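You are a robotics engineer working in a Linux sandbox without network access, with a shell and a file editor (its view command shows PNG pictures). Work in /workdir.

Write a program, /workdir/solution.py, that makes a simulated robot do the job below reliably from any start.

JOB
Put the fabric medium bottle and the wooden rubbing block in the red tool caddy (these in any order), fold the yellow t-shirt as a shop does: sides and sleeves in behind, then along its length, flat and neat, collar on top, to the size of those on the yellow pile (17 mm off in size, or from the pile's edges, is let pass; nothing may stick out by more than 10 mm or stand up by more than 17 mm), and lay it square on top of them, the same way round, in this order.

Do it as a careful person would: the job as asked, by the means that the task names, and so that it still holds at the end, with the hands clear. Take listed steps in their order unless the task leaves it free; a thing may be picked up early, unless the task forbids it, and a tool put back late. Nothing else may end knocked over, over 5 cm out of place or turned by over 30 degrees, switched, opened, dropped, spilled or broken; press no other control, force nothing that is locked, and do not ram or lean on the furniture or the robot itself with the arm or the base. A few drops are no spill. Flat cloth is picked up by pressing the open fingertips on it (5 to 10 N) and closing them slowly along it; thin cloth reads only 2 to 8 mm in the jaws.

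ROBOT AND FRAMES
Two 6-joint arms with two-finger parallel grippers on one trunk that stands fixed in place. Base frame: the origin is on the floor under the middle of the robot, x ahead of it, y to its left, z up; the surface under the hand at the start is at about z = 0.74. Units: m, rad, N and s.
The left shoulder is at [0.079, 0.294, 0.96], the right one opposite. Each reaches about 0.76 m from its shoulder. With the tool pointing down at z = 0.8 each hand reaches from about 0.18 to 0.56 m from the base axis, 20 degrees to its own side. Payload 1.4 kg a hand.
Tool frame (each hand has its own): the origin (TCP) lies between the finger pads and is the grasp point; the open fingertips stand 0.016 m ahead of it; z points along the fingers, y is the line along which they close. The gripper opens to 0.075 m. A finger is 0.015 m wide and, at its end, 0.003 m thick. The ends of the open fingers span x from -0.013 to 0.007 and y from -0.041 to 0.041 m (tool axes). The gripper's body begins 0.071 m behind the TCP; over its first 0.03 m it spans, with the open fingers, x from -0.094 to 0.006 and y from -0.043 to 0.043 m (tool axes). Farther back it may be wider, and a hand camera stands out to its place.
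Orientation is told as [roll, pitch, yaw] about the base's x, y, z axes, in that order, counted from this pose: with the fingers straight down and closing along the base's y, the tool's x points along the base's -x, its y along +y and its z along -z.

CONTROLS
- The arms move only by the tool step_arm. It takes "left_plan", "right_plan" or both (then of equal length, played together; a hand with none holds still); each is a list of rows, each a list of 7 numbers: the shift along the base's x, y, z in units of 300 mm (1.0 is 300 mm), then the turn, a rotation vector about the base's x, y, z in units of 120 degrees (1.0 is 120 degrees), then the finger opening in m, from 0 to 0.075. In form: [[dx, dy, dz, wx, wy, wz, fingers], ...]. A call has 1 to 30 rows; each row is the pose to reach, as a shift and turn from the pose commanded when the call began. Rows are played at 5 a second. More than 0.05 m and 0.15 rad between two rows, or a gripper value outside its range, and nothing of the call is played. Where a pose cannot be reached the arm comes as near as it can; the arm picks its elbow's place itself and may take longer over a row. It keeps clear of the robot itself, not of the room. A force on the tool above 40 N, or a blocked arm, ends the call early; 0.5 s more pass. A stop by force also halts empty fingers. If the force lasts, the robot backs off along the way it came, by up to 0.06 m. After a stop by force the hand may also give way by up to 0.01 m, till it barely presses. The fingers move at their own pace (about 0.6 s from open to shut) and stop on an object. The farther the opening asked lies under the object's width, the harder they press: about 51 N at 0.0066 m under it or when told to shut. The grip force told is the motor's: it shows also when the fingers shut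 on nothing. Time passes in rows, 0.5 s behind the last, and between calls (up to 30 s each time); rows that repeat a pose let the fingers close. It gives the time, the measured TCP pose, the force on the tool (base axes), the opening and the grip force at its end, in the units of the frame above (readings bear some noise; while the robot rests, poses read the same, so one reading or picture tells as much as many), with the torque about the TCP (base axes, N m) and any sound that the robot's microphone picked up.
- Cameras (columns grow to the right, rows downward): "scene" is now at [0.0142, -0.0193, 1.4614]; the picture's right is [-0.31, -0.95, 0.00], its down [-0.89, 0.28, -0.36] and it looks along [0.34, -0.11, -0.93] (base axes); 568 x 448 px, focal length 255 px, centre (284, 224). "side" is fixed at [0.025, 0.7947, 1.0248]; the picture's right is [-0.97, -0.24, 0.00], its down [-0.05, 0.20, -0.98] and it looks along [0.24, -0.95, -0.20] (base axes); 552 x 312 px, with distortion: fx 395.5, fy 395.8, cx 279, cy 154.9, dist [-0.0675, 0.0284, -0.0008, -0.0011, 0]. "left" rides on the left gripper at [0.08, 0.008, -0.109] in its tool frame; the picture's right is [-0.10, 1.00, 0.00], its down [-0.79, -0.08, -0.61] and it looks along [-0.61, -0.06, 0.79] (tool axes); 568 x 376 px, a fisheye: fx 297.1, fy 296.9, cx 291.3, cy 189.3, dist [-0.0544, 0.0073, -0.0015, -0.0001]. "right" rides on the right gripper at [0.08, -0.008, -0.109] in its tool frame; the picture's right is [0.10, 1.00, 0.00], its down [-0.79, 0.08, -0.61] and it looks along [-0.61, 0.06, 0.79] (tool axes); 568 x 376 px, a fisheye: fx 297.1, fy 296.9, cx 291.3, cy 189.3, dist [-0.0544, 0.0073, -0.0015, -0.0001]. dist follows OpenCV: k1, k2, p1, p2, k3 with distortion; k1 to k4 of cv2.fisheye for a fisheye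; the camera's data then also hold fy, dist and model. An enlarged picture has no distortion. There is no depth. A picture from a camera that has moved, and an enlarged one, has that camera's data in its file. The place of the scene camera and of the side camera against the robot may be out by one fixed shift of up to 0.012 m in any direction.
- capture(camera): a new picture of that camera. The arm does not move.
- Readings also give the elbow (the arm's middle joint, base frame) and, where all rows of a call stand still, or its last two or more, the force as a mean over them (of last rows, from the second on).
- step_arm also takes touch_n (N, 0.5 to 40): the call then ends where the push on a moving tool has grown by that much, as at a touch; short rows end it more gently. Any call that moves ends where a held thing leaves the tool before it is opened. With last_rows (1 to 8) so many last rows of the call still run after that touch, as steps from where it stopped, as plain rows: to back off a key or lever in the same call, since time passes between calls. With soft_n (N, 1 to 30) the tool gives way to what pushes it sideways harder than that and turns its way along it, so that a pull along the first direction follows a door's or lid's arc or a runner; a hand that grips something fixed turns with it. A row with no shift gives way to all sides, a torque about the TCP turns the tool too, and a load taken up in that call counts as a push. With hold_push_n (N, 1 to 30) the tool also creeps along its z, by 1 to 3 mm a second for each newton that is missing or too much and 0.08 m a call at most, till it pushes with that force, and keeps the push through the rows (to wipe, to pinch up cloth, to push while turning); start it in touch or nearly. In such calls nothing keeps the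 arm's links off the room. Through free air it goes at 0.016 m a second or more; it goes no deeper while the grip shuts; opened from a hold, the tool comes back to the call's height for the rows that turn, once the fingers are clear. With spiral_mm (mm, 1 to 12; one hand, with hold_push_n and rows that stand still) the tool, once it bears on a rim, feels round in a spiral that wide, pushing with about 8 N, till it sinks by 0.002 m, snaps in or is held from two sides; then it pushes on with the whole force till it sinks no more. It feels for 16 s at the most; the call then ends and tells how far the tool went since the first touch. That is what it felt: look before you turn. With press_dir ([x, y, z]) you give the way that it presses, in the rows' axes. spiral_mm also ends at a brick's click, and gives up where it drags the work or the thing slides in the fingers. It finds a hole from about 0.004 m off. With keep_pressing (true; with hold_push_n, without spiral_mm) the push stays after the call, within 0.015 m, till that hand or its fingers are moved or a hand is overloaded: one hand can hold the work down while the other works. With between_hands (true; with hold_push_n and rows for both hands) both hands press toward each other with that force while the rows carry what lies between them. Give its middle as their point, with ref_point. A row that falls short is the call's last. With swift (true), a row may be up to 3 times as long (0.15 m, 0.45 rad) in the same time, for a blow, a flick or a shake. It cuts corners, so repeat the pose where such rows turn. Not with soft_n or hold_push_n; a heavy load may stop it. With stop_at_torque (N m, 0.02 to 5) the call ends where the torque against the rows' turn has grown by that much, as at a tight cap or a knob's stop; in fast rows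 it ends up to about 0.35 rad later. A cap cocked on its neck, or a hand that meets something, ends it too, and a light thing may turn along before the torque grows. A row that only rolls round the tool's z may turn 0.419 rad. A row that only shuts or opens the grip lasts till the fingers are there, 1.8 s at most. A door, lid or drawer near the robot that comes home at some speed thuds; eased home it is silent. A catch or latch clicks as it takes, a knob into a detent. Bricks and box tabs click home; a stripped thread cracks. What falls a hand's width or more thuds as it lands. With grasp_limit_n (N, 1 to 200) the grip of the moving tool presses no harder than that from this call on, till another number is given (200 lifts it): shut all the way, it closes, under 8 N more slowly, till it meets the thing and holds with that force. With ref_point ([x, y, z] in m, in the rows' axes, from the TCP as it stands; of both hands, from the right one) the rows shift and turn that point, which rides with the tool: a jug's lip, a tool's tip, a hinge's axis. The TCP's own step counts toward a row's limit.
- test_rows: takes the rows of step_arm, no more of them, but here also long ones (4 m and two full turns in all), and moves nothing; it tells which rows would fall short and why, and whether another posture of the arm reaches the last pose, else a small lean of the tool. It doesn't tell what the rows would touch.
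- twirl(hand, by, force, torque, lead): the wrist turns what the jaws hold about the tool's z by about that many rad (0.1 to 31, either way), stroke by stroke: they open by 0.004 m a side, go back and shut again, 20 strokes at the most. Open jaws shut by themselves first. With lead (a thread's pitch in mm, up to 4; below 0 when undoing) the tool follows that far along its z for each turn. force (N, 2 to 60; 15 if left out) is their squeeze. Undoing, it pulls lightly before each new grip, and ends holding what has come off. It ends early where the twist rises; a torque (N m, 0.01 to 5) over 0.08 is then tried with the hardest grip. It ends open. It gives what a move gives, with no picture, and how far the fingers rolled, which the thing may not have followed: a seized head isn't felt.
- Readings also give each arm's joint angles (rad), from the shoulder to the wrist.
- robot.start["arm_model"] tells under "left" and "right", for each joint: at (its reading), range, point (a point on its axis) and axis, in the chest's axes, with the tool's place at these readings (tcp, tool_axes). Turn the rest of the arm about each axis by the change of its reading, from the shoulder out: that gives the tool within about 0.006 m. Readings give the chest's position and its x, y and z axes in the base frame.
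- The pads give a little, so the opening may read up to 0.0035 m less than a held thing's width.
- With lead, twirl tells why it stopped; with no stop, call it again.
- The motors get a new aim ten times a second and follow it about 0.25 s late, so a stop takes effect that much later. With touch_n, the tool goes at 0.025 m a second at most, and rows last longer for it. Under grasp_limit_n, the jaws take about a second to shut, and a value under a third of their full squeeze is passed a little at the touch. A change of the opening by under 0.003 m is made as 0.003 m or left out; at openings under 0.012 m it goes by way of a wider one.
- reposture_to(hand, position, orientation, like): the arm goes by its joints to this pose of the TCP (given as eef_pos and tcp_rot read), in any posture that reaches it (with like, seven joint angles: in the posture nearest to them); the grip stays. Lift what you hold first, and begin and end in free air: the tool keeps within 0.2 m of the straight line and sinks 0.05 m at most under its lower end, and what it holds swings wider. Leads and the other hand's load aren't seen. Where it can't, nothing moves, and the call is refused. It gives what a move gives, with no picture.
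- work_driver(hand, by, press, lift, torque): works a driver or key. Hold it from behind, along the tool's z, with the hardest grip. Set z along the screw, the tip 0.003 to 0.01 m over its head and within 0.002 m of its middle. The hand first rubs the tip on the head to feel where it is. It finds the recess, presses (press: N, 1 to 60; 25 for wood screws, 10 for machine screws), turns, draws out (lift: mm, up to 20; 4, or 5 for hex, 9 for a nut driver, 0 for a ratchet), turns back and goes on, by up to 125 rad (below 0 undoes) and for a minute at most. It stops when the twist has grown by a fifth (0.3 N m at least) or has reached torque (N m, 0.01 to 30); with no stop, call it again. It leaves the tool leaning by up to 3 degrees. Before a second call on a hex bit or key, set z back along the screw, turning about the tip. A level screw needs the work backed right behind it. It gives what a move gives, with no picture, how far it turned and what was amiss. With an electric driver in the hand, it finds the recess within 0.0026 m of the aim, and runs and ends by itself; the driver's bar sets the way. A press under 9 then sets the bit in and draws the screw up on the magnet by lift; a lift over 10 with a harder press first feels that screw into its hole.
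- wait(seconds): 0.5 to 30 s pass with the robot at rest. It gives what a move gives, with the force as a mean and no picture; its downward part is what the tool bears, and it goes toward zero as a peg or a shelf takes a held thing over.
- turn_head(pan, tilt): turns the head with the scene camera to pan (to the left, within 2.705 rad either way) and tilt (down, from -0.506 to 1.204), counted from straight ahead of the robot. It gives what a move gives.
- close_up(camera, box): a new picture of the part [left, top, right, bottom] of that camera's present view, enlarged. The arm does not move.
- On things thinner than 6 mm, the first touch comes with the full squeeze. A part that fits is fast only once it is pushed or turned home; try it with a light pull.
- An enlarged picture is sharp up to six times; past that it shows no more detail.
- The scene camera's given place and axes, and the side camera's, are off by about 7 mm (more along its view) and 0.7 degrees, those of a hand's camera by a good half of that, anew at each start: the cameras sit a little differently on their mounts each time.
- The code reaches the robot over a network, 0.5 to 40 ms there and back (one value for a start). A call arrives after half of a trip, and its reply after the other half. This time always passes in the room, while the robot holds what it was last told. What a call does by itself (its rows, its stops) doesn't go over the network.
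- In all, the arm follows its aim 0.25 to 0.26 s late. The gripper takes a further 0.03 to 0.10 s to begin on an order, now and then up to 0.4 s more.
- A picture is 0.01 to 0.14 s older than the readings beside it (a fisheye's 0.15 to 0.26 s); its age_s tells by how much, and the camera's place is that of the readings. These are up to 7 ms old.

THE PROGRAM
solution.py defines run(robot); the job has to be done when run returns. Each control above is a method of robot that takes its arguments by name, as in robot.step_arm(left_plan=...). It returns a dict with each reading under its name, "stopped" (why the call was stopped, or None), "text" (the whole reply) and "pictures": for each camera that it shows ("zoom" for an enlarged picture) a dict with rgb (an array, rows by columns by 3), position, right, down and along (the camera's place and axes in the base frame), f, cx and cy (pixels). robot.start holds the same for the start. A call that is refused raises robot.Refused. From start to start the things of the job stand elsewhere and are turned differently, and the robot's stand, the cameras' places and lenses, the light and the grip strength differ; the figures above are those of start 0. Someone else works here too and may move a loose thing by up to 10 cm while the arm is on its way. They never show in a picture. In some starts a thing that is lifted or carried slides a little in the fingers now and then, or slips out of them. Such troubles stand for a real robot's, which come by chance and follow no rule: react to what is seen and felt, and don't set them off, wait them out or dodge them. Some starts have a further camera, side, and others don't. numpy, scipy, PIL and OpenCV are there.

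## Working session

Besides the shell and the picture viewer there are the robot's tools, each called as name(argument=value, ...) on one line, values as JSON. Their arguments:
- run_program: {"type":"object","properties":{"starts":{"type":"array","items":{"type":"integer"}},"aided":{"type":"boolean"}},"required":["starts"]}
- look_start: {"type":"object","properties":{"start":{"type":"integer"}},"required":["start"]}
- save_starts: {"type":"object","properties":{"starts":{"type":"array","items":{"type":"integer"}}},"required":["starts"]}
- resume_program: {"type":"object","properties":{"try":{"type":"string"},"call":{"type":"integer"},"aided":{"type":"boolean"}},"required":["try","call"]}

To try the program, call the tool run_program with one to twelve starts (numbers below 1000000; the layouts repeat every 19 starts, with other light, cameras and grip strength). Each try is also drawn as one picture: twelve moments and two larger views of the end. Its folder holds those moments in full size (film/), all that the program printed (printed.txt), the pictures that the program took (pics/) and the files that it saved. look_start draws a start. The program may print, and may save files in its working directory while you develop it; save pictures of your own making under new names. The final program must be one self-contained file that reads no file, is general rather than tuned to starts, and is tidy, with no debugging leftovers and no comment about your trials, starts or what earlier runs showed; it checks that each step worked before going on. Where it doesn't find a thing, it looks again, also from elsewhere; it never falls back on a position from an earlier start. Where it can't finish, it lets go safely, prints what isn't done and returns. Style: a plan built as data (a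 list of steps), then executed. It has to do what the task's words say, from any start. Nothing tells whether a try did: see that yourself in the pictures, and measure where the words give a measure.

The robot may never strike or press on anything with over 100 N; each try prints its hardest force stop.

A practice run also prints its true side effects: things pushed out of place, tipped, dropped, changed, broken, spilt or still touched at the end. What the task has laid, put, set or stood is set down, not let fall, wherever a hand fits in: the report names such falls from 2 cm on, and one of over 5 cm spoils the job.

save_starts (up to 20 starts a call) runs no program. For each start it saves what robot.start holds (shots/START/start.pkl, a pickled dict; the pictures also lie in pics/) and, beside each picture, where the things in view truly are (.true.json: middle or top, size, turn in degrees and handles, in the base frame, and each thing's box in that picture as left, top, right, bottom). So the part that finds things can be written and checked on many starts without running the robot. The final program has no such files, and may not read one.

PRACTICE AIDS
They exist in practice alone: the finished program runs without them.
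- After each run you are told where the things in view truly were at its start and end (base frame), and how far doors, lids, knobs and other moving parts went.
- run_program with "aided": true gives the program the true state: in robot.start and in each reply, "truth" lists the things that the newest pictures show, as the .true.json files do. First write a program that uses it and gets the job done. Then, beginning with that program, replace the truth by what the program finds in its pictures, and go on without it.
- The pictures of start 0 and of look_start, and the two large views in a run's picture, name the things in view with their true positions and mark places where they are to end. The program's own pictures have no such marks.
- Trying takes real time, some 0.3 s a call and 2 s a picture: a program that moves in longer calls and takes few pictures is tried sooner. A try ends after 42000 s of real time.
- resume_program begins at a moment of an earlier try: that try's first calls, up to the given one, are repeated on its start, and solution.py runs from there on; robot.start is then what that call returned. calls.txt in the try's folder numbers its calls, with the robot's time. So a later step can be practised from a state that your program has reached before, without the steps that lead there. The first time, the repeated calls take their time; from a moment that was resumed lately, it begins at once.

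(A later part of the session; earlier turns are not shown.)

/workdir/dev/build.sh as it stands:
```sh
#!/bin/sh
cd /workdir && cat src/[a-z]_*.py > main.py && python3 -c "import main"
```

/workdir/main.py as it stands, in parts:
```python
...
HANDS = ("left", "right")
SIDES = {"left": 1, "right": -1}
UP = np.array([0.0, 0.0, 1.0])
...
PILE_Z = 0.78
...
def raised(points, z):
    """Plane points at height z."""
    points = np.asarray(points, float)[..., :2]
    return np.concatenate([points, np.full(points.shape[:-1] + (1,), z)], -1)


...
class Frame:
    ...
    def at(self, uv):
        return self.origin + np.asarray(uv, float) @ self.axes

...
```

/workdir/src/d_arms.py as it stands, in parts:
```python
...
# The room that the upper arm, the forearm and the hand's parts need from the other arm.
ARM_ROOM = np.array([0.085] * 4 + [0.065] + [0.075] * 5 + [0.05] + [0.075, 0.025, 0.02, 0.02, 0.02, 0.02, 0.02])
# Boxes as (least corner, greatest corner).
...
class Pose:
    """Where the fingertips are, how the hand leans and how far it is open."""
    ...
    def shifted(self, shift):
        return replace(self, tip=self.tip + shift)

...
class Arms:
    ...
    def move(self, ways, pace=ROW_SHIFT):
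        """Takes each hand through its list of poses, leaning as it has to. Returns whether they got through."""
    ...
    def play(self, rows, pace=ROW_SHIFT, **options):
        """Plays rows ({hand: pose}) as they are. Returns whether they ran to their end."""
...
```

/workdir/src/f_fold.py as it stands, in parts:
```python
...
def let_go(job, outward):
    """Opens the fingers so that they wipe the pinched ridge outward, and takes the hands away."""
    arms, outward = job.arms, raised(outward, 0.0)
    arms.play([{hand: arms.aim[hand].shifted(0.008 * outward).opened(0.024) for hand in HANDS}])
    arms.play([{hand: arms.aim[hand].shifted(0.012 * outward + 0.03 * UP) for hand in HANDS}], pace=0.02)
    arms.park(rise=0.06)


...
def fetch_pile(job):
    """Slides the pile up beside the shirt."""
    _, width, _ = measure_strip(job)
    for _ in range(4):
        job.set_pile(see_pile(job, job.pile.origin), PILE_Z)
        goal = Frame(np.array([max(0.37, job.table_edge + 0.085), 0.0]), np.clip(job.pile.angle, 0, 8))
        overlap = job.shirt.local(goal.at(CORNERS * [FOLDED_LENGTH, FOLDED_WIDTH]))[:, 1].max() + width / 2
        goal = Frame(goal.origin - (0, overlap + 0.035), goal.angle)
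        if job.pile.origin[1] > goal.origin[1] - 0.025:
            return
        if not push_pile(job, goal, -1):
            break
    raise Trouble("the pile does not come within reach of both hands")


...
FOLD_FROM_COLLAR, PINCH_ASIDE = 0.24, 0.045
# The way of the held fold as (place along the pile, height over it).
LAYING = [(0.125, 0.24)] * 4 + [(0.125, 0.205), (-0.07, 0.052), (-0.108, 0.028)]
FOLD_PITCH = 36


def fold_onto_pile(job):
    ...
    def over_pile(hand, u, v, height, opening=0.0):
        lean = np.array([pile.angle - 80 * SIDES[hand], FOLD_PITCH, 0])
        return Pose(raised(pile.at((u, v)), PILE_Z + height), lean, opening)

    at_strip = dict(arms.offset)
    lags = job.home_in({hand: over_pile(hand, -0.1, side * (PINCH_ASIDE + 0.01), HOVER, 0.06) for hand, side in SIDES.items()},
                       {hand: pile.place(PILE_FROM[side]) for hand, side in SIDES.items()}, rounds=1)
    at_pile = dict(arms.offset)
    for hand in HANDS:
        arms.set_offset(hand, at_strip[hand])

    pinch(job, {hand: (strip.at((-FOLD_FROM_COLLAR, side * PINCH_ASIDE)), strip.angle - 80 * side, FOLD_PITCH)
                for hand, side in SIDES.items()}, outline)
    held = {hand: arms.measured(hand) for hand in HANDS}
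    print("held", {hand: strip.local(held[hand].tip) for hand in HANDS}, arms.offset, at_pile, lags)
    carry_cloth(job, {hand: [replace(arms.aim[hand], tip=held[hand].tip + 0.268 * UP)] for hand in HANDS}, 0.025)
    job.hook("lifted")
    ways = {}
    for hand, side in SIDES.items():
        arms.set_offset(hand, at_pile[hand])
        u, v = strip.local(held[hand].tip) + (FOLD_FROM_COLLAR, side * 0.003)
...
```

```bash
cd /workdir; python3 - <<'E'
def rep(path,old,new):
    s=open(path).read(); assert old in s,old; open(path,'w').write(s.replace(old,new))
F='src/f_fold.py'
rep('src/d_arms.py',"[0.075, 0.025, 0.02, 0.02, 0.02, 0.02, 0.02])","[0.075, 0.025, 0.02, 0.02, 0.012, 0.012, 0.02])")
rep(F,"""LAYING = [(0.125, 0.24)] * 4 + [(0.125, 0.205), (-0.07, 0.052), (-0.108, 0.028)]
FOLD_PITCH = 36
""","""LAYING = [(0.12, 0.235)] * 4 + [(0.12, 0.205), (-0.07, 0.052), (-0.108, 0.028)]
# How the hands are held for it, as (yaw, pitch): leaning apart, with their bodies side by side.
FOLD_LEANS = {"left": (-98, 38), "right": (78, 36)}
""")
rep(F,"""        lean = np.array([pile.angle - 80 * SIDES[hand], FOLD_PITCH, 0])
        return Pose(raised(pile.at((u, v)), PILE_Z + height), lean, opening)
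""","""        return Pose(raised(pile.at((u, v)), PILE_Z + height), np.array([*FOLD_LEANS[hand], 0]), opening)
""")
rep(F,"""(strip.at((-FOLD_FROM_COLLAR, side * PINCH_ASIDE)), strip.angle - 80 * side, FOLD_PITCH)
                for hand, side in SIDES.items()}, outline)""","""(strip.at((-FOLD_FROM_COLLAR, side * PINCH_ASIDE)), *FOLD_LEANS[hand])
                for hand, side in SIDES.items()}, outline)""")
rep(F,"""    arms.play([{hand: arms.aim[hand].shifted(0.012 * outward + 0.03 * UP) for hand in HANDS}], pace=0.02)
""","""    arms.move({hand: [arms.aim[hand].shifted(0.008 * outward + 0.03 * UP)] for hand in HANDS}, pace=0.02)
""")
rep(F,"overlap + 0.035","overlap + 0.03")
E
sh dev/build.sh; python3 dev/dry.py -q 2>&1 | cut -c1-230;  python3 dev/dry.py -v 2 | sed -n '/^fold the shirt along/,/fold_onto/p' | cut -c1-200
```

```text
== 0 (0.193, -0.14, 0.338, -0.506, 10)
  fold_onto_pile  t=28 cpu=1.6 {'slackL': 0.022, 'slackR': 0.0, 'gap': 0.006, 'room': -0.005, 'turn': 0} [ 0.37  -0.321] 8
== 1 (0.243, -0.19, 0.424, -0.567, -5)
  fold_onto_pile  t=28 cpu=1.1 {'slackL': 0.021, 'slackR': 0.0, 'gap': 0.014, 'room': -0.005, 'turn': 0} [ 0.37  -0.307] 0
== 2 (0.293, -0.29, 0.425, -0.682, 3)
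  fold_onto_pile  t=28 cpu=1.1 {'slackL': 0.021, 'slackR': 0.0, 'gap': 0.002, 'room': -0.003, 'turn': 0} [ 0.37  -0.317] 3
== 3 (0.193, -0.19, 0.321, -0.572, 14)
  fold_onto_pile  t=28 cpu=1.3 {'slackL': 0.022, 'slackR': 0.0, 'gap': 0.006, 'room': -0.005, 'turn': 0} [ 0.37  -0.321] 8
== 4 (0.343, -0.14, 0.444, -0.469, -2)
  fold_onto_pile  t=27 cpu=1.1 {'slackL': 0.022, 'slackR': 0.0, 'gap': 0.014, 'room': 0.003, 'turn': 0} [ 0.383 -0.307] 0
== 5 (0.193, -0.19, 0.379, -0.571, -4)
  fold_onto_pile  t=28 cpu=1.0 {'slackL': 0.022, 'slackR': 0.0, 'gap': 0.014, 'room': -0.004, 'turn': 0} [ 0.37  -0.307] 0
== 6 (0.243, -0.14, 0.395, -0.537, -5)
== 7 (0.293, -0.19, 0.44, -0.583, -4)
  fold_onto_pile  t=28 cpu=1.1 {'slackL': 0.021, 'slackR': 0.0, 'gap': 0.014, 'room': -0.005, 'turn': 0} [ 0.37  -0.306] 0
== 8 (0.293, -0.24, 0.416, -0.618, 8)
  fold_onto_pile  t=28 cpu=1.1 {'slackL': 0.022, 'slackR': 0.0, 'gap': 0.002, 'room': -0.003, 'turn': 0} [ 0.37 -0.32] 8
== 9 (0.343, -0.19, 0.498, -0.587, 1)
== 10 (0.243, -0.19, 0.368, -0.542, -5)
  fold_onto_pile  t=28 cpu=1.2 {'slackL': 0.021, 'slackR': 0.0, 'gap': 0.014, 'room': -0.005, 'turn': 0} [ 0.37  -0.307] 0
== 11 (0.243, -0.24, 0.406, -0.611, 10)
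  fold_onto_pile  t=28 cpu=1.1 {'slackL': 0.022, 'slackR': 0.0, 'gap': 0.002, 'room': -0.003, 'turn': 0} [ 0.37  -0.321] 8
== 12 (0.193, -0.24, 0.345, -0.611, 5)
  fold_onto_pile  t=28 cpu=1.0 {'slackL': 0.021, 'slackR': 0.0, 'gap': 0.01, 'room': -0.003, 'turn': 0} [ 0.37  -0.316] 5
== 13 (0.343, -0.14, 0.501, -0.533, 5)
  fold_onto_pile  t=28 cpu=1.1 {'slackL': 0.022, 'slackR': 0.0, 'gap': 0.014, 'room': 0.01, 'turn': 0} [ 0.383 -0.316] 5
== 14 (0.293, -0.29, 0.483, -0.669, -10)
  TROUBLE draw the pile within reach of both hands the pile does not come within reach of both hands
== 15 (0.243, -0.24, 0.394, -0.614, -16)
  fold_onto_pile  t=28 cpu=1.0 {'slackL': 0.021, 'slackR': 0.0, 'gap': 0.002, 'room': -0.005, 'turn': 0} [ 0.37  -0.307] 0
== 16 (0.293, -0.14, 0.391, -0.537, -1)
== 17 (0.193, -0.24, 0.324, -0.644, 5)
  fold_onto_pile  t=28 cpu=1.0 {'slackL': 0.021, 'slackR': 0.0, 'gap': 0.01, 'room': -0.003, 'turn': 0} [ 0.37  -0.316] 5
== 18 (0.193, -0.09, 0.404, -0.485, -1)
== 98 (0.343, -0.24, 0.51, -0.64, 8)
  TROUBLE draw the pile within reach of both hands the pile does not come within reach of both hands
== 99 (0.293, -0.29, 0.49, -0.69, -12)
  TROUBLE draw the pile within reach of both hands the pile does not come within reach of both hands
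fold the shirt along its length and lay it on the pile
    l [0.366 0.307 1.077] [-4. 56.  0.] 0.060 r [ 0.397 -0.408  1.21 ] [ 1. 73.  0.] 0.060 0.389 0.157 [0.208, 0.129]
    l [0.351 0.194 1.034] [-23.  53.   0.] 0.060 r [ 0.374 -0.397  1.141] [16. 65.  0.] 0.060 0.375 0.124 [0.232, 0.148]
    l [0.337 0.081 0.991] [-41.  49.   0.] 0.060 r [ 0.351 -0.385  1.071] [32. 58.  0.] 0.060 0.293 0.098 [0.232, 0.157]
    l [ 0.322 -0.032  0.948] [-60.  45.   0.] 0.060 r [ 0.328 -0.374  1.001] [47. 51.  0.] 0.060 0.213 0.087 [0.197, 0.173]
    l [ 0.308 -0.144  0.905] [-79.  42.   0.] 0.060 r [ 0.305 -0.362  0.932] [63. 43.  0.] 0.060 0.134 0.076 [0.123, 0.201]
    l [ 0.294 -0.257  0.862] [-98.  40.   0.] 0.060 r [ 0.283 -0.35   0.862] [78. 36.  0.] 0.060 0.031 0.055 [0.028, 0.238]
    l [ 0.267 -0.267  0.842] [-98.  38.   0.] 0.060 r [ 0.273 -0.377  0.842] [78. 32.  3.] 0.060 0.04 0.034 [0.03, 0.234]
    l [ 0.355 -0.165  0.837] [-98.  35.   0.] 0.045 r [ 0.342 -0.264  0.837] [78. 32.  2.] 0.045 0.019 0.09 [0.057, 0.234]
    l [ 0.443 -0.063  0.832] [-98.  33.   0.] 0.045 r [ 0.411 -0.151  0.832] [78. 32.  0.] 0.045 0.008 0.044 [0.051, 0.183]
    l [ 0.453 -0.05   0.81 ] [-98.  34.   0.] 0.045 r [ 0.445 -0.14   0.81 ] [78. 32.  0.] 0.045 0.006 0.039 [0.056, 0.158]
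    l [ 0.453 -0.05   0.76 ] [-98.  32.  -0.] 0.045 r [ 0.445 -0.14   0.76 ] [78. 32.  0.] 0.045 0.002 0.014 [0.06, 0.168]
    l [ 0.453 -0.05   0.748] [-98.  32.  -0.] 0.045 r [ 0.445 -0.14   0.748] [78. 32.  0.] 0.045 0.002 0.002 [0.061, 0.169]
    l [ 0.453 -0.05   0.748] [-98.  32.  -0.] 0.045 r [ 0.445 -0.14   0.748] [78. 32.  0.] 0.045 0.002 0.002 [0.061, 0.169]
    l [ 0.453 -0.05   0.748] [-98.  32.  -0.] 0.003 r [ 0.445 -0.14   0.748] [78. 32.  0.] 0.003 0.002 0.002 [0.061, 0.169]
    l [ 0.453 -0.05   0.817] [-98.  34.  -0.] 0.003 r [ 0.445 -0.14   0.817] [78. 32.  0.] 0.003 0.006 0.041 [0.055, 0.156]
    l [ 0.453 -0.05   0.892] [-98.  34.  -0.] 0.003 r [ 0.445 -0.14   0.892] [78. 32.  0.] 0.003 0.006 0.093 [0.033, 0.128]
    l [ 0.453 -0.05   0.966] [-98.  34.   6.] 0.003 r [ 0.445 -0.14   0.966] [78. 32.  0.] 0.003 0.011 0.159 [0.022, 0.088]
    l [ 0.453 -0.05   1.016] [-98.  38.  12.] 0.003 r [ 0.445 -0.14   1.016] [78. 32.  0.] 0.003 0.026 0.196 [0.026, 0.057]
    l [ 0.462 -0.108  1.016] [-98.  42.  18.] 0.003 r [ 0.458 -0.199  1.016] [78. 33.  0.] 0.003 0.038 0.194 [0.022, 0.052]
    l [ 0.47  -0.156  1.015] [-95.  49.  21.] 0.003 r [ 0.469 -0.249  1.016] [78. 34. -1.] 0.003 0.05 0.195 [0.024, 0.046]
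    l [ 0.478 -0.204  1.015] [-92.  62.  18.] 0.003 r [ 0.48  -0.299  1.015] [78. 35. -6.] 0.003 0.077 0.2 [0.023, 0.046]
    l [ 0.486 -0.253  1.015] [-89.  71.  23.] 0.003 r [ 0.49  -0.348  1.015] [ 78.  36. -10.] 0.003 0.094 0.204 [0.024, 0.041]
    l [ 0.487 -0.262  1.015] [-86.  72.  24.] 0.003 r [ 0.492 -0.358  1.015] [ 78.  36. -12.] 0.003 0.092 0.202 [0.024, 0.042]
    l [ 0.487 -0.262  1.   ] [-86.  76.  12.] 0.003 r [ 0.492 -0.358  1.   ] [78. 36. -9.] 0.003 0.097 0.174 [0.023, 0.039]
    l [ 0.487 -0.262  0.985] [-86.  74.  12.] 0.003 r [ 0.492 -0.358  0.985] [78. 32. -6.] 0.003 0.088 0.164 [0.023, 0.037]
    l [ 0.472 -0.263  0.972] [-92.  62.  27.] 0.003 r [ 0.477 -0.359  0.972] [78. 32. -3.] 0.003 0.069 0.183 [0.023, 0.045]
    l [ 0.44  -0.265  0.947] [-92.  60.  15.] 0.003 r [ 0.445 -0.361  0.947] [78. 36.  0.] 0.003 0.08 0.161 [0.022, 0.071]
    l [ 0.408 -0.267  0.921] [-98.  54.  15.] 0.003 r [ 0.413 -0.362  0.921] [78. 36.  0.] 0.003 0.068 0.151 [0.023, 0.108]
    l [ 0.361 -0.269  0.883] [-98.  50.   6.] 0.003 r [ 0.366 -0.365  0.883] [78. 36.  0.] 0.003 0.06 0.115 [0.026, 0.161]
    l [ 0.313 -0.271  0.845] [-98.  42.   3.] 0.003 r [ 0.318 -0.367  0.845] [78. 36.  0.] 0.003 0.041 0.062 [0.025, 0.212]
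    l [ 0.272 -0.274  0.816] [-98.  38.   0.] 0.003 r [ 0.277 -0.37   0.816] [78. 34.  3.] 0.003 0.03 0.019 [0.027, 0.243]
    l [ 0.26  -0.274  0.808] [-98.  38.   0.] 0.003 r [ 0.265 -0.37   0.808] [78. 32.  3.] 0.003 0.026 0.004 [0.033, 0.258]
    l [ 0.252 -0.275  0.808] [-98.  38.  -0.] 0.024 r [ 0.257 -0.371  0.808] [78. 32.  3.] 0.024 0.026 -0.003 [0.036, 0.0]
    l [ 0.244 -0.275  0.838] [-98.  38.  -0.] 0.024 r [ 0.249 -0.371  0.838] [78. 30.  6.] 0.024 0.027 0.021 [0.033, 0.249]
    l [ 0.251 -0.237  0.91 ] [-92.  39.  -0.] 0.045 r [ 0.258 -0.374  0.919] [73. 33.  6.] 0.045 0.041 0.079 [0.053, 0.2]
    l [ 0.27  -0.14   0.941] [-76.  42.   0.] 0.045 r [ 0.282 -0.381  0.972] [60. 40.  3.] 0.045 0.114 0.078 [0.132, 0.169]
    l [ 0.289 -0.043  0.972] [-60.  45.  -0.] 0.045 r [ 0.306 -0.387  1.025] [47. 47.  1.] 0.045 0.187 0.086 [0.19, 0.147]
    l [0.304 0.034 0.997] [-48.  48.   0.] 0.045 r [ 0.325 -0.393  1.068] [37. 52.  3.] 0.045 0.247 0.098 [0.218, 0.128]
    l [0.327 0.15  1.034] [-29.  51.  -0.] 0.045 r [ 0.353 -0.401  1.131] [21. 61.  2.] 0.045 0.331 0.122 [0.229, 0.125]
    l [0.35  0.266 1.071] [-10.  55.  -0.] 0.045 r [ 0.382 -0.409  1.195] [ 6. 69.  1.] 0.045 0.4 0.15 [0.213, 0.123]
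    l [0.372 0.381 1.108] [ 9. 59. -0.] 0.045 r [ 0.41  -0.417  1.259] [-10.  77.   0.] 0.045 0.372 0.182 [0.183, 0.105]
    l [0.38 0.42 1.12] [15. 60. -0.] 0.045 r [ 0.42 -0.42  1.28] [-15.  80.   0.] 0.045 0.376 0.194 [0.171, 0.096]
  fold_onto_pile  t=28 cpu=1.3 {'slackL': 0.021, 'slackR': 0.0, 'gap': 0.002, 'room': -0.003, 'turn': 0} [ 0.37  -0.317] 3
```

```bash
cd /workdir; ls; wc -l src/*.py; cat solution.py; cat dev/harness.py; cat dev/build.sh
```

```text
__pycache__
dev
main.py
pics
runs
shots
solution.py
src
start0
   95 src/a_head.py
  173 src/b_view.py
   92 src/c_find.py
  221 src/d_arms.py
  291 src/e_job.py
  288 src/f_fold.py
   25 src/g_run.py
 1185 total
import sys; sys.path.insert(0,'/workdir/dev')
from harness import *
def after(k,job,spy):
    if k==0:
        for h in M.HANDS: log(h,job.arms.measured(h),job.arms.aim[h])
        log('wall',job.arms.obstacles['wall'],job.pile,job.table_edge); print(job.pile.origin.round(3),round(job.pile.angle,1))
def run(robot): drive(robot,steps=[0,1,2],after=after)
"""dev wrapper: logs every call, pickles the job after each step, can resume."""
import sys,os,re,time,pickle,builtins,traceback,shutil,inspect
import numpy as np
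sys.path.insert(0,'/workdir')
shutil.copy('/workdir/main.py','main_used.py')
import main as M
np.set_printoptions(precision=4,suppress=True,linewidth=200)
LOG=open('log.txt','a',buffering=1)
def log(*a): builtins.print(*a,file=LOG)
M.print=log
START=int(re.findall(r'start(\d+)',os.getcwd())[0])
class Spy:
    def __init__(s,robot): s.r=robot; s.Refused=robot.Refused; s.start=robot.start; s.n=0; s.t0=time.time(); s.job=None; s.T={}; s.pend=None; s.note(robot.start)
    def note(s,r):
        for t in r.get('truth') or []:
            n=t['name']
            if 'folded' in n: n='pile' if t['centre'][2]>0.76 else 'pile0'
            s.T[n]=t
    def flush(s):
        if s.pend:
            tag,hs,r=s.pend; s.pend=None; a=s.job.arms
            for h in hs:
                m=a.measured(h)
                log(f"{tag} {h[0].upper()} p={m.tip} e={np.round((m.tip-a.aim[h].tip)*1000).astype(int)} lean={np.round(m.lean).astype(int)} F={r[h+'_wrist_force']} w={r[h+'_width']} g={r[h+'_gripper_force']}")
            extra=[t for t in r['text'].split('\n') if not t.startswith(('clock','left_','right_','chest','head')) and 'joints allow' not in t and not t.startswith('stops so far')]
            if extra or r['stopped']: log('    !',r['stopped'],extra)
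    def __getattr__(s,name):
        f=getattr(s.r,name)
        def g(**kw):
            s.flush()
            r=f(**kw); s.n+=1; s.note(r)
            st=[x.function for x in inspect.stack(0) if x.filename.endswith('main.py') and x.function not in('play','<genexpr>','<dictcomp>')]
            tag=f"#{s.n} t={r.get('clock')} rt={time.time()-s.t0:.0f} {'<'.join(st[:2])}"
            if name=='step_arm':
                hs=[h for h in M.HANDS if h+'_plan' in kw]; s.pend=(tag+f" n={len(kw[hs[0]+'_plan'])}",hs,r)
            elif name=='test_rows':
                if 'fall short' in r['text']: log(tag,'TEST',r['text'][:300])
            else: log(tag,name,kw)
            return r
        return g
def wrap(name):
    f=getattr(M,name)
    def g(*a,**k):
        r=f(*a,**k)
        d=r
        if name=='measure_strip': d=r[:2]
        log('   >',name,d); return r
    setattr(M,name,g)
for n in 'register see_pile find_caddy side_line measure_strip look_for hover_over'.split():
    if hasattr(M,n): wrap(n)
def truth(spy,tag=''):
    for k in('yellow t-shirt','pile','pile0'):
        if k in spy.T: log('TRUTH',tag,k,{a:b for a,b in spy.T[k].items() if a not in('name','box','size','foot_top_z')})
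def drive(robot,steps=None,resume=None,after=None):
    spy=Spy(robot); job=M.Job(spy); spy.job=job
    if resume:
        d=pickle.load(open(resume,'rb')); spy.n=d.pop('n'); job.__dict__.update(d); job.robot=spy; job.arms.robot=spy
    for k,(name,action,*args) in enumerate(M.PLAN):
        if steps is not None and k not in steps: continue
        log('=====',k,name)
        try: action(job,*args)
        except Exception as e:
            spy.flush(); log('FAILED',traceback.format_exc()); print('FAILED at',k,repr(e))
            try:
                job.arms.grip(M.HANDS,0.03); job.arms.park(); job.look((0.17,0.75,-0.5,0.2)); truth(spy)
            except Exception: log(traceback.format_exc())
            return job
        spy.flush(); log('offsets',job.arms.offset); truth(spy,'(last seen)')
        job.robot=job.arms.robot=None
        pickle.dump(dict(job.__dict__,n=spy.n),open(f'state{k}.pkl','wb')); job.robot=job.arms.robot=spy
        log('saved',k,'at call',spy.n)
        if after: after(k,job,spy)
    return job
#!/bin/sh
cd /workdir && cat src/[a-z]_*.py > main.py && python3 -c "import main"
```

```bash
cd /workdir; cat src/a_head.py src/b_view.py
```

```text
"""Put the bottle and the block in the caddy, fold the t-shirt and lay it on the pile.

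The shirt lies face up, so each fold is made by pinching its line at both ends, lifting it until
the part to be hidden hangs free, and laying the line down over that part. The last fold needs
both hands over the pile, so the pile is drawn in for it and slid back to its place afterwards.

Points are in the base frame, in metres; angles are in degrees.
"""
import copy
import itertools
from dataclasses import dataclass, replace

import cv2
import numpy as np
from scipy import ndimage
from scipy.spatial import cKDTree
from scipy.spatial.transform import Rotation

HANDS = ("left", "right")
SIDES = {"left": 1, "right": -1}
UP = np.array([0.0, 0.0, 1.0])
LEVEL = np.diag([1.0, 1.0, 0.0])
CORNERS = np.array([(0.5, 0.5), (0.5, -0.5), (-0.5, -0.5), (-0.5, 0.5)])

TABLE_Z = 0.74
CLOTH_Z = 0.743
PILE_Z = 0.78
TABLE_AREA = (0.15, 0.90, -0.85, 0.45)


class Trouble(Exception):
    """A step did not work and cannot be put right."""


# ---------------------------------------------------------------- geometry

def unit(angle):
    return np.array([np.cos(np.radians(angle)), np.sin(np.radians(angle))])


def heading(vector):
    return float(np.degrees(np.arctan2(vector[1], vector[0])))


def raised(points, z):
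    """Plane points at height z."""
    points = np.asarray(points, float)[..., :2]
    return np.concatenate([points, np.full(points.shape[:-1] + (1,), z)], -1)


def box_round(points, margin):
    """(least x, greatest x, least y, greatest y) round some points."""
    points = np.atleast_2d(points)[:, :2]
    low, high = points.min(0) - margin, points.max(0) + margin
    return low[0], high[0], low[1], high[1]


def trace(corners, step=0.002):
    """Closely spaced points along a line of corners."""
    corners = np.asarray(corners)
    return np.vstack([np.linspace(a, b, 1 + int(np.linalg.norm(b - a) / step), endpoint=False)
                      for a, b in zip(corners, corners[1:])])


@dataclass(frozen=True)
class Frame:
    """A place on the table with a direction: u runs along it, v to the left of it."""
    origin: np.ndarray
    angle: float

    @property
    def axes(self):
        return np.array([unit(self.angle), unit(self.angle + 90)])

    def at(self, uv):
        return self.origin + np.asarray(uv, float) @ self.axes

    def local(self, points):
        return (np.asarray(points, float)[..., :2] - self.origin) @ self.axes.T

    def shifted(self, uv):
        return Frame(self.at(uv), self.angle)

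    def place(self, outline):
        """Points (u, v, z) in space."""
        return np.column_stack([self.at(outline[:, :2]), outline[:, 2]])


def rectangle(points):
    """The least rectangle round some points: its frame (u along the longer side), length and width."""
    centre, size, angle = cv2.minAreaRect((points * 1000).astype(np.float32))
    if size[0] < size[1]:
        size, angle = size[::-1], angle + 90
    return Frame(np.array(centre) / 1000, (angle + 90) % 180 - 90), size[0] / 1000, size[1] / 1000


# ---------------------------------------------------------------- pictures

# Each colour is a test on log(red / green) and log(green / blue), balanced on the green table top.
TABLE_COLOUR = (-0.28, 0.28)
COLOURS = {
    "table": lambda red, yellow: (red < -0.11) & (yellow > 0.08) & (yellow < 0.55),
    "cool": lambda red, yellow: (red < -0.08) & (yellow < 0.55),
    "cloth": lambda red, yellow: (red > -0.1) & (yellow > 0.54) & (yellow - red > 0.42),
    "orange": lambda red, yellow: (red > 0.3) & (yellow > 0.45),
    "print": lambda red, yellow: (red < 0.12) & (yellow < 0.28),
    "caddy": lambda red, yellow: (red > 0.55) & (yellow > -0.05) & (yellow < 0.55),
    "cap": lambda red, yellow: (red > 0.22) & (yellow < -0.04),
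    "wood": lambda red, yellow: (red > 0.04) & (red < 0.55) & (yellow > 0.24) & (yellow < 0.66) & (abs(yellow - red - 0.26) < 0.26),
}


def down_to(rise, rays):
    """How far some rays have gone in the plane when they have risen by so much."""
    return rays[..., :2] * rise / np.minimum(rays[..., 2:], -1e-3)


class View:
    """A picture with its camera."""

    def __init__(self, picture):
        self.position = np.array(picture["position"], float)
        self.axes = np.array([picture[name] for name in ("right", "down", "along")], float)
        self.focal = np.array([picture["f"], picture.get("fy", picture["f"])], float)
        self.centre = np.array([picture["cx"], picture["cy"]], float)
        self.fisheye = picture["dist"] if picture.get("model") == "fisheye" else None
        logs = np.log(cv2.GaussianBlur(np.asarray(picture["rgb"], np.float32), (0, 0), 0.9) + 4)
        self.light = logs.mean(2)
        self.redness = logs[..., 0] - logs[..., 1]
        self.yellowness = logs[..., 1] - logs[..., 2]
        table = self.colour("table")
        if table.mean() > 0.02:
            self.redness += TABLE_COLOUR[0] - np.median(self.redness[table])
            self.yellowness += TABLE_COLOUR[1] - np.median(self.yellowness[table])
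        overexposed = logs[..., 0] > np.log(252)
        self.redness[overexposed] = np.maximum(self.redness[overexposed], 0.1)

    def moved(self, motion, about):
        """The same picture, its camera shifted by motion[:3] and turned about a point by motion[3:]."""
        turn = Rotation.from_rotvec(motion[3:]).as_matrix()
        view = copy.copy(self)
        view.position = about + turn @ (self.position - about) + motion[:3]
        view.axes = self.axes @ turn.T
        return view

    def _lens(self, angle):
        return angle * (1 + sum(k * angle ** (2 * i + 2) for i, k in enumerate(self.fisheye)))

    def project(self, points):
        seen = (np.asarray(points, float) - self.position) @ self.axes.T
        if self.fisheye is None:
            return self.centre + self.focal * seen[..., :2] / np.maximum(seen[..., 2:], 1e-4)
        radius = np.linalg.norm(seen[..., :2], axis=-1, keepdims=True) + 1e-12
        angle = np.minimum(np.arctan2(radius, seen[..., 2:]), 1.6)
        return self.centre + self.focal * seen[..., :2] / radius * self._lens(angle)

    def rays(self, pixels):
        """The directions in which some pixels look."""
        rays = (pixels - self.centre) / self.focal
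        if self.fisheye is None:
            return raised(rays, 1.0) @ self.axes
        radius = np.linalg.norm(rays, axis=-1, keepdims=True) + 1e-12
        angles = np.linspace(0, 1.6, 400)
        angle = np.interp(radius, self._lens(angles), angles)
        return np.concatenate([rays / radius * np.sin(angle), np.cos(angle)], -1) @ self.axes

    def ground(self, pixels, z):
        """Where the rays of some pixels meet the level z."""
        return self.position[:2] + down_to(z - self.position[2], self.rays(pixels))

    def sample(self, image, points):
        """What an image of this view holds at some points in space."""
        columns, rows = self.project(points).astype(int).T
        return image.take(np.ravel_multi_index((rows, columns), image.shape, mode="clip"))

    def colour(self, name):
        """The pixels of one of the COLOURS."""
        return COLOURS[name](self.redness, self.yellowness) & (self.light > np.log(24))

    def patches(self, mask, box, heights, least_area, cell=0.001):
        """Connected sets of plane points that show on the mask at all the heights, the largest first."""
        grid = np.stack(np.meshgrid(np.arange(box[0], box[1], cell), np.arange(box[2], box[3], cell),
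                                    indexing="ij"), -1)
        mask = mask.astype(np.float32)
        hit = np.ones(grid.shape[:2], bool)
        for z in heights:
            pixels = (self.project(raised(grid, z)) - 0.5).astype(np.float32)
            hit &= cv2.remap(mask, pixels[..., 0], pixels[..., 1], cv2.INTER_LINEAR) > 0.5
        hit = ndimage.binary_opening(ndimage.binary_fill_holes(hit), iterations=2)
        labels, _ = ndimage.label(hit)
        areas = np.bincount(labels.ravel())[1:] * cell ** 2
        return [grid[labels == k + 1] for k in np.argsort(-areas) if areas[k] >= least_area]

    def cloth_edges(self):
        """Sub-pixel points where the yellow cloth meets the green table or the blue print."""
        yellow = ndimage.binary_erosion(self.colour("cloth") & (self.light > np.log(45)), iterations=2)
        if not yellow.any():
            return np.zeros((0, 2))
        warmth = self.redness + self.yellowness
        level = warmth - np.median(warmth[yellow]) + 0.5
        cool = ndimage.binary_erosion(self.colour("cool"))
        near = ndimage.maximum_filter(yellow, 13) & ndimage.maximum_filter(cool, 13)
        here, found = level[:-1, :-1], []
        for step, there in (((1, 0), level[:-1, 1:]), ((0, 1), level[1:, :-1])):
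            rows, columns = np.nonzero((here * there < 0) & near[:-1, :-1])
            part = here[rows, columns] / (here[rows, columns] - there[rows, columns])
            found.append(np.stack([columns, rows], -1) + 0.5 + np.outer(part, step))
        return np.concatenate(found)


def rough_motions(view, edges, outline, about, spread):
    """Of many likely motions of a camera, the few that bring most edge pixels near an outline."""
    motions = np.random.default_rng(0).uniform(-3, 3, (1500, 6)) * np.where(np.array(spread) > 0.019, spread, 0)
    turns = Rotation.from_rotvec(motions[:, 3:]).as_matrix()
    places = (about + turns @ (view.position - about) + motions[:, :3])[:, None]
    rises = outline[:, 2].mean() - places[..., 2:]
    runs = down_to(rises, view.rays(edges[::1 + len(edges) // 150]) @ turns.transpose(0, 2, 1))
    gaps, _ = cKDTree(outline[:, :2]).query(places[..., :2] + runs, distance_upper_bound=0.06)
    angles = gaps / np.hypot(np.linalg.norm(runs, axis=2), rises[..., 0])
    costs = np.minimum(angles / 0.05, 1).mean(1) + 0.004 * np.square(motions / spread).sum(1)
    return motions[costs.argsort()[:4]]


def refined(motion, view, edges, outline, tangents, about, spread):
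    """The best motion near a given one, what it costs, and how many edge pixels it lays on the outline."""
    prior = 1 / np.square(spread)
    for slack in (14, 10, 7, 7, 5, 5, 3.5, 3.5, 2.5, 2.5):
        now = view.moved(motion, about)
        pixels = now.project(outline)
        gaps, nearest = cKDTree(pixels).query(edges)
        points, pixels = outline[nearest], pixels[nearest]
        along = now.project(points + tangents[nearest]) - pixels
        normals = along[:, ::-1] * [1, -1] / (np.linalg.norm(along, axis=1, keepdims=True) + 1e-9)
        misses = ((edges - pixels) * normals).sum(1)
        gaps = np.maximum(abs(misses), gaps - 4)
        slopes = np.stack([((view.moved(motion + nudge, about).project(points) - pixels) * normals).sum(1) / 1e-4
                           for nudge in np.eye(6) * 1e-4], 1)
        weights = (np.hypot(3.0, 0.008 * slopes[:, 2]) * (1 + (gaps / slack) ** 2)) ** -2
        motion = motion + np.linalg.solve(slopes.T @ (slopes * weights[:, None]) + np.diag(prior),
                                          slopes.T @ (weights * misses) - prior * motion)
    return motion, np.minimum(gaps / 5, 1).sum() + 2 * prior @ motion ** 2, 2 * int((gaps < 2.5).sum())


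def register(view, outline, about, spread):
    """The motion of a camera that lays an outline (points in space) on the cloth edges that it shows.

    spread says how far the camera may be off, for each of the six parts of the motion. Also
    returns the number of edge pixels that then lie on the outline.
    """
    edges = view.cloth_edges()[::2]
    if len(edges) < 20:
        return np.zeros(6), 0
    _, neighbours = cKDTree(outline).query(outline, 7)
    runs = outline[neighbours] - outline[neighbours].mean(1, keepdims=True)
    tangents = 0.001 * np.linalg.eigh(runs.transpose(0, 2, 1) @ runs)[1][..., -1]
    motion, _, matched = min((refined(start, view, edges, outline, tangents, about, spread)
                              for start in (np.zeros(6), *rough_motions(view, edges, outline, about, spread))),
                             key=lambda result: result[1])
    return motion, matched


def chart(view, box, z):
    """The cloth edges that a view shows inside a box, as points at height z."""
    points = view.ground(view.cloth_edges(), z)
    inside = (points > box[::2]).all(1) & (points < box[1::2]).all(1)
    _, firsts = np.unique(np.round(points[inside] / 0.0015), axis=0, return_index=True)
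    return raised(points[inside][firsts], z)
```

```bash
cd /workdir; cat src/c_find.py
```

```text
# ---------------------------------------------------------------- finding things

# The left half of the flat shirt: u from the hem to the collar, v from the middle line.
HALF_SHIRT = np.array([(0, 0), (0, 0.1665), (0.2605, 0.1665), (0.2463, 0.2037), (0.336, 0.26), (0.345, 0.255),
                       (0.398, 0.1645), (0.4263, 0.0943), (0.4364, 0.0683), (0.4496, 0.0544),
                       (0.438, 0.035), (0.434, 0)])
SHIRT_OUTLINE = raised(trace(np.vstack([HALF_SHIRT * [1, -1], HALF_SHIRT[-2::-1]])), CLOTH_Z)
SHIRT_MIDDLE, PRINT_ON_SHIRT = np.array([0.227, 0.0]), np.array([0.276, 0.017])

# A shirt of the pile, from its middle: its four sides and the oval of its print.
FOLDED_LENGTH, FOLDED_WIDTH = 0.227, 0.184
PRINT_ON_PILE, PRINT_RADII = np.array([-0.057, 0.017]), np.array([0.0355, 0.057])
CIRCLE = unit(np.arange(0, 360, 2)).T
PILE_FLANKS = {1: trace([(-0.1, 0.08), (0.085, 0.089)]),
               -1: trace([(-0.09, -0.087), (-0.07, -0.09), (-0.01, -0.094), (0.087, -0.091)])}
PILE_COLLAR = trace([(0.087, -0.091), (0.0914, -0.085), (0.099, -0.058), (0.109, -0.044), (0.102, -0.025),
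                     (0.0974, 0.002), (0.102, 0.035), (0.1095, 0.053), (0.103, 0.06)])
PILE_FOLD = trace([(-0.103, 0.08), (-0.109, 0.04), (-0.112, 0), (-0.109, -0.05), (-0.1, -0.082)])
PILE_TOP = np.vstack([raised(PILE_COLLAR, PILE_Z - 0.009), raised(PRINT_ON_PILE + CIRCLE * PRINT_RADII, PILE_Z - 0.002)])
# The pile's outline for the scene camera, and for a camera low on its left (1) or right (-1).
PILE_OUTLINE = np.vstack([PILE_TOP, raised(PILE_FLANKS[-1], PILE_Z - 0.009)])
PILE_FROM = {side: np.vstack([PILE_TOP, raised(PILE_FOLD, PILE_Z - 0.007), raised(PILE_FLANKS[-side], PILE_Z - 0.003),
                              raised(PILE_FLANKS[side], TABLE_Z + 0.006)]) for side in (1, -1)}

CADDY_SIZE, CADDY_HEIGHT = np.array([0.19, 0.13]), 0.04


def cloth_patches(view, box, heights, least_area, cell=0.001):
    cloth = view.colour("cloth") | view.colour("orange")
    if not cloth.any():
        return []
    lit = view.light > np.percentile(view.light[cloth], 75) - 1.0
    return view.patches(ndimage.binary_closing(cloth & lit, iterations=2), box, heights, least_area, cell)


def guess_shirt(view):
    """A rough frame for the flat shirt: the origin in the middle of the hem, u toward the collar."""
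    patches = cloth_patches(view, TABLE_AREA, [CLOTH_Z], 0.12, cell=0.003)
    if not patches:
        return None
    edges = cKDTree(chart(view, box_round(patches[0], 0.02), CLOTH_Z))
    frames = [Frame(patches[0].mean(0), angle).shifted(-SHIRT_MIDDLE) for angle in range(-180, 180, 4)]
    return min(frames, key=lambda frame: np.minimum(edges.query(frame.place(SHIRT_OUTLINE[::4]))[0], 0.03).mean())


def fit_outline(view, guess, outline, tilt=1e-4):
    """The frame in which an outline lies on the cloth, and the error in the camera's height and tilt that it shows."""
    motion, matched = register(view, guess.place(outline), view.position, [0.03, 0.03, tilt, tilt, tilt, 0.1])
    if matched < 200:
        return None
    turn, foot = -np.degrees(motion[5]), view.position[:2]
    frame = Frame(Frame(foot, turn).at(guess.origin - foot - motion[:2]), guess.angle + turn)
    return frame, motion * [0, 0, 1, 1, 1, 0]


def find_prints(view, box, z):
    """The frames of the blue ovals on the shirts' chests: u toward the collar, the long axis along v."""
    cloth = view.colour("cloth") | view.colour("orange")
    for oval in view.patches(ndimage.binary_closing(view.colour("print"), iterations=2), box, [z], 0.004):
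        spreads, axes = np.linalg.eigh(np.cov(oval.T))
        frame = Frame(oval.mean(0), (heading(axes[:, 0]) + 90) % 180 - 90)
        around = raised(frame.at(CIRCLE * (PRINT_RADII + 0.008)), z)
        if 4 * np.sqrt(spreads[1]) < 0.15 and view.sample(cloth, around).mean() > 0.7:
            yield frame


def find_caddy(view, box):
    for patch in view.patches(ndimage.binary_closing(view.colour("caddy"), iterations=3), box,
                              [TABLE_Z + 0.008, TABLE_Z + CADDY_HEIGHT - 0.002], 0.008, cell=0.002):
        frame, *size = rectangle(patch)
        if np.abs(size - CADDY_SIZE).max() < 0.028:
            return frame
    return None


def find_bottle(view, box):
    """The frame of the standing bottle, found by its cap, the brightest pink patch."""
    caps = [patch for patch in view.patches(view.colour("cap"), box, [TABLE_Z + 0.094, TABLE_Z + 0.1], 0.00015)
            if rectangle(patch)[1] < 0.04]
    caps.sort(key=lambda patch: view.sample(view.light, raised(patch, TABLE_Z + 0.1)).mean())
    return Frame(caps[-1].mean(0), 0.0) if caps else None


def find_block(view, box):
    """The frame of the block, u along its length."""
    wood = ndimage.binary_closing(view.colour("wood") & ~view.colour("cloth"), iterations=2)
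    for patch in view.patches(wood, box, [TABLE_Z + 0.024, TABLE_Z + 0.034], 0.0015):
        frame, length, width = rectangle(patch)
        if 0.05 < length < 0.09 and 0.028 < width < 0.058:
            return frame
    return None
```

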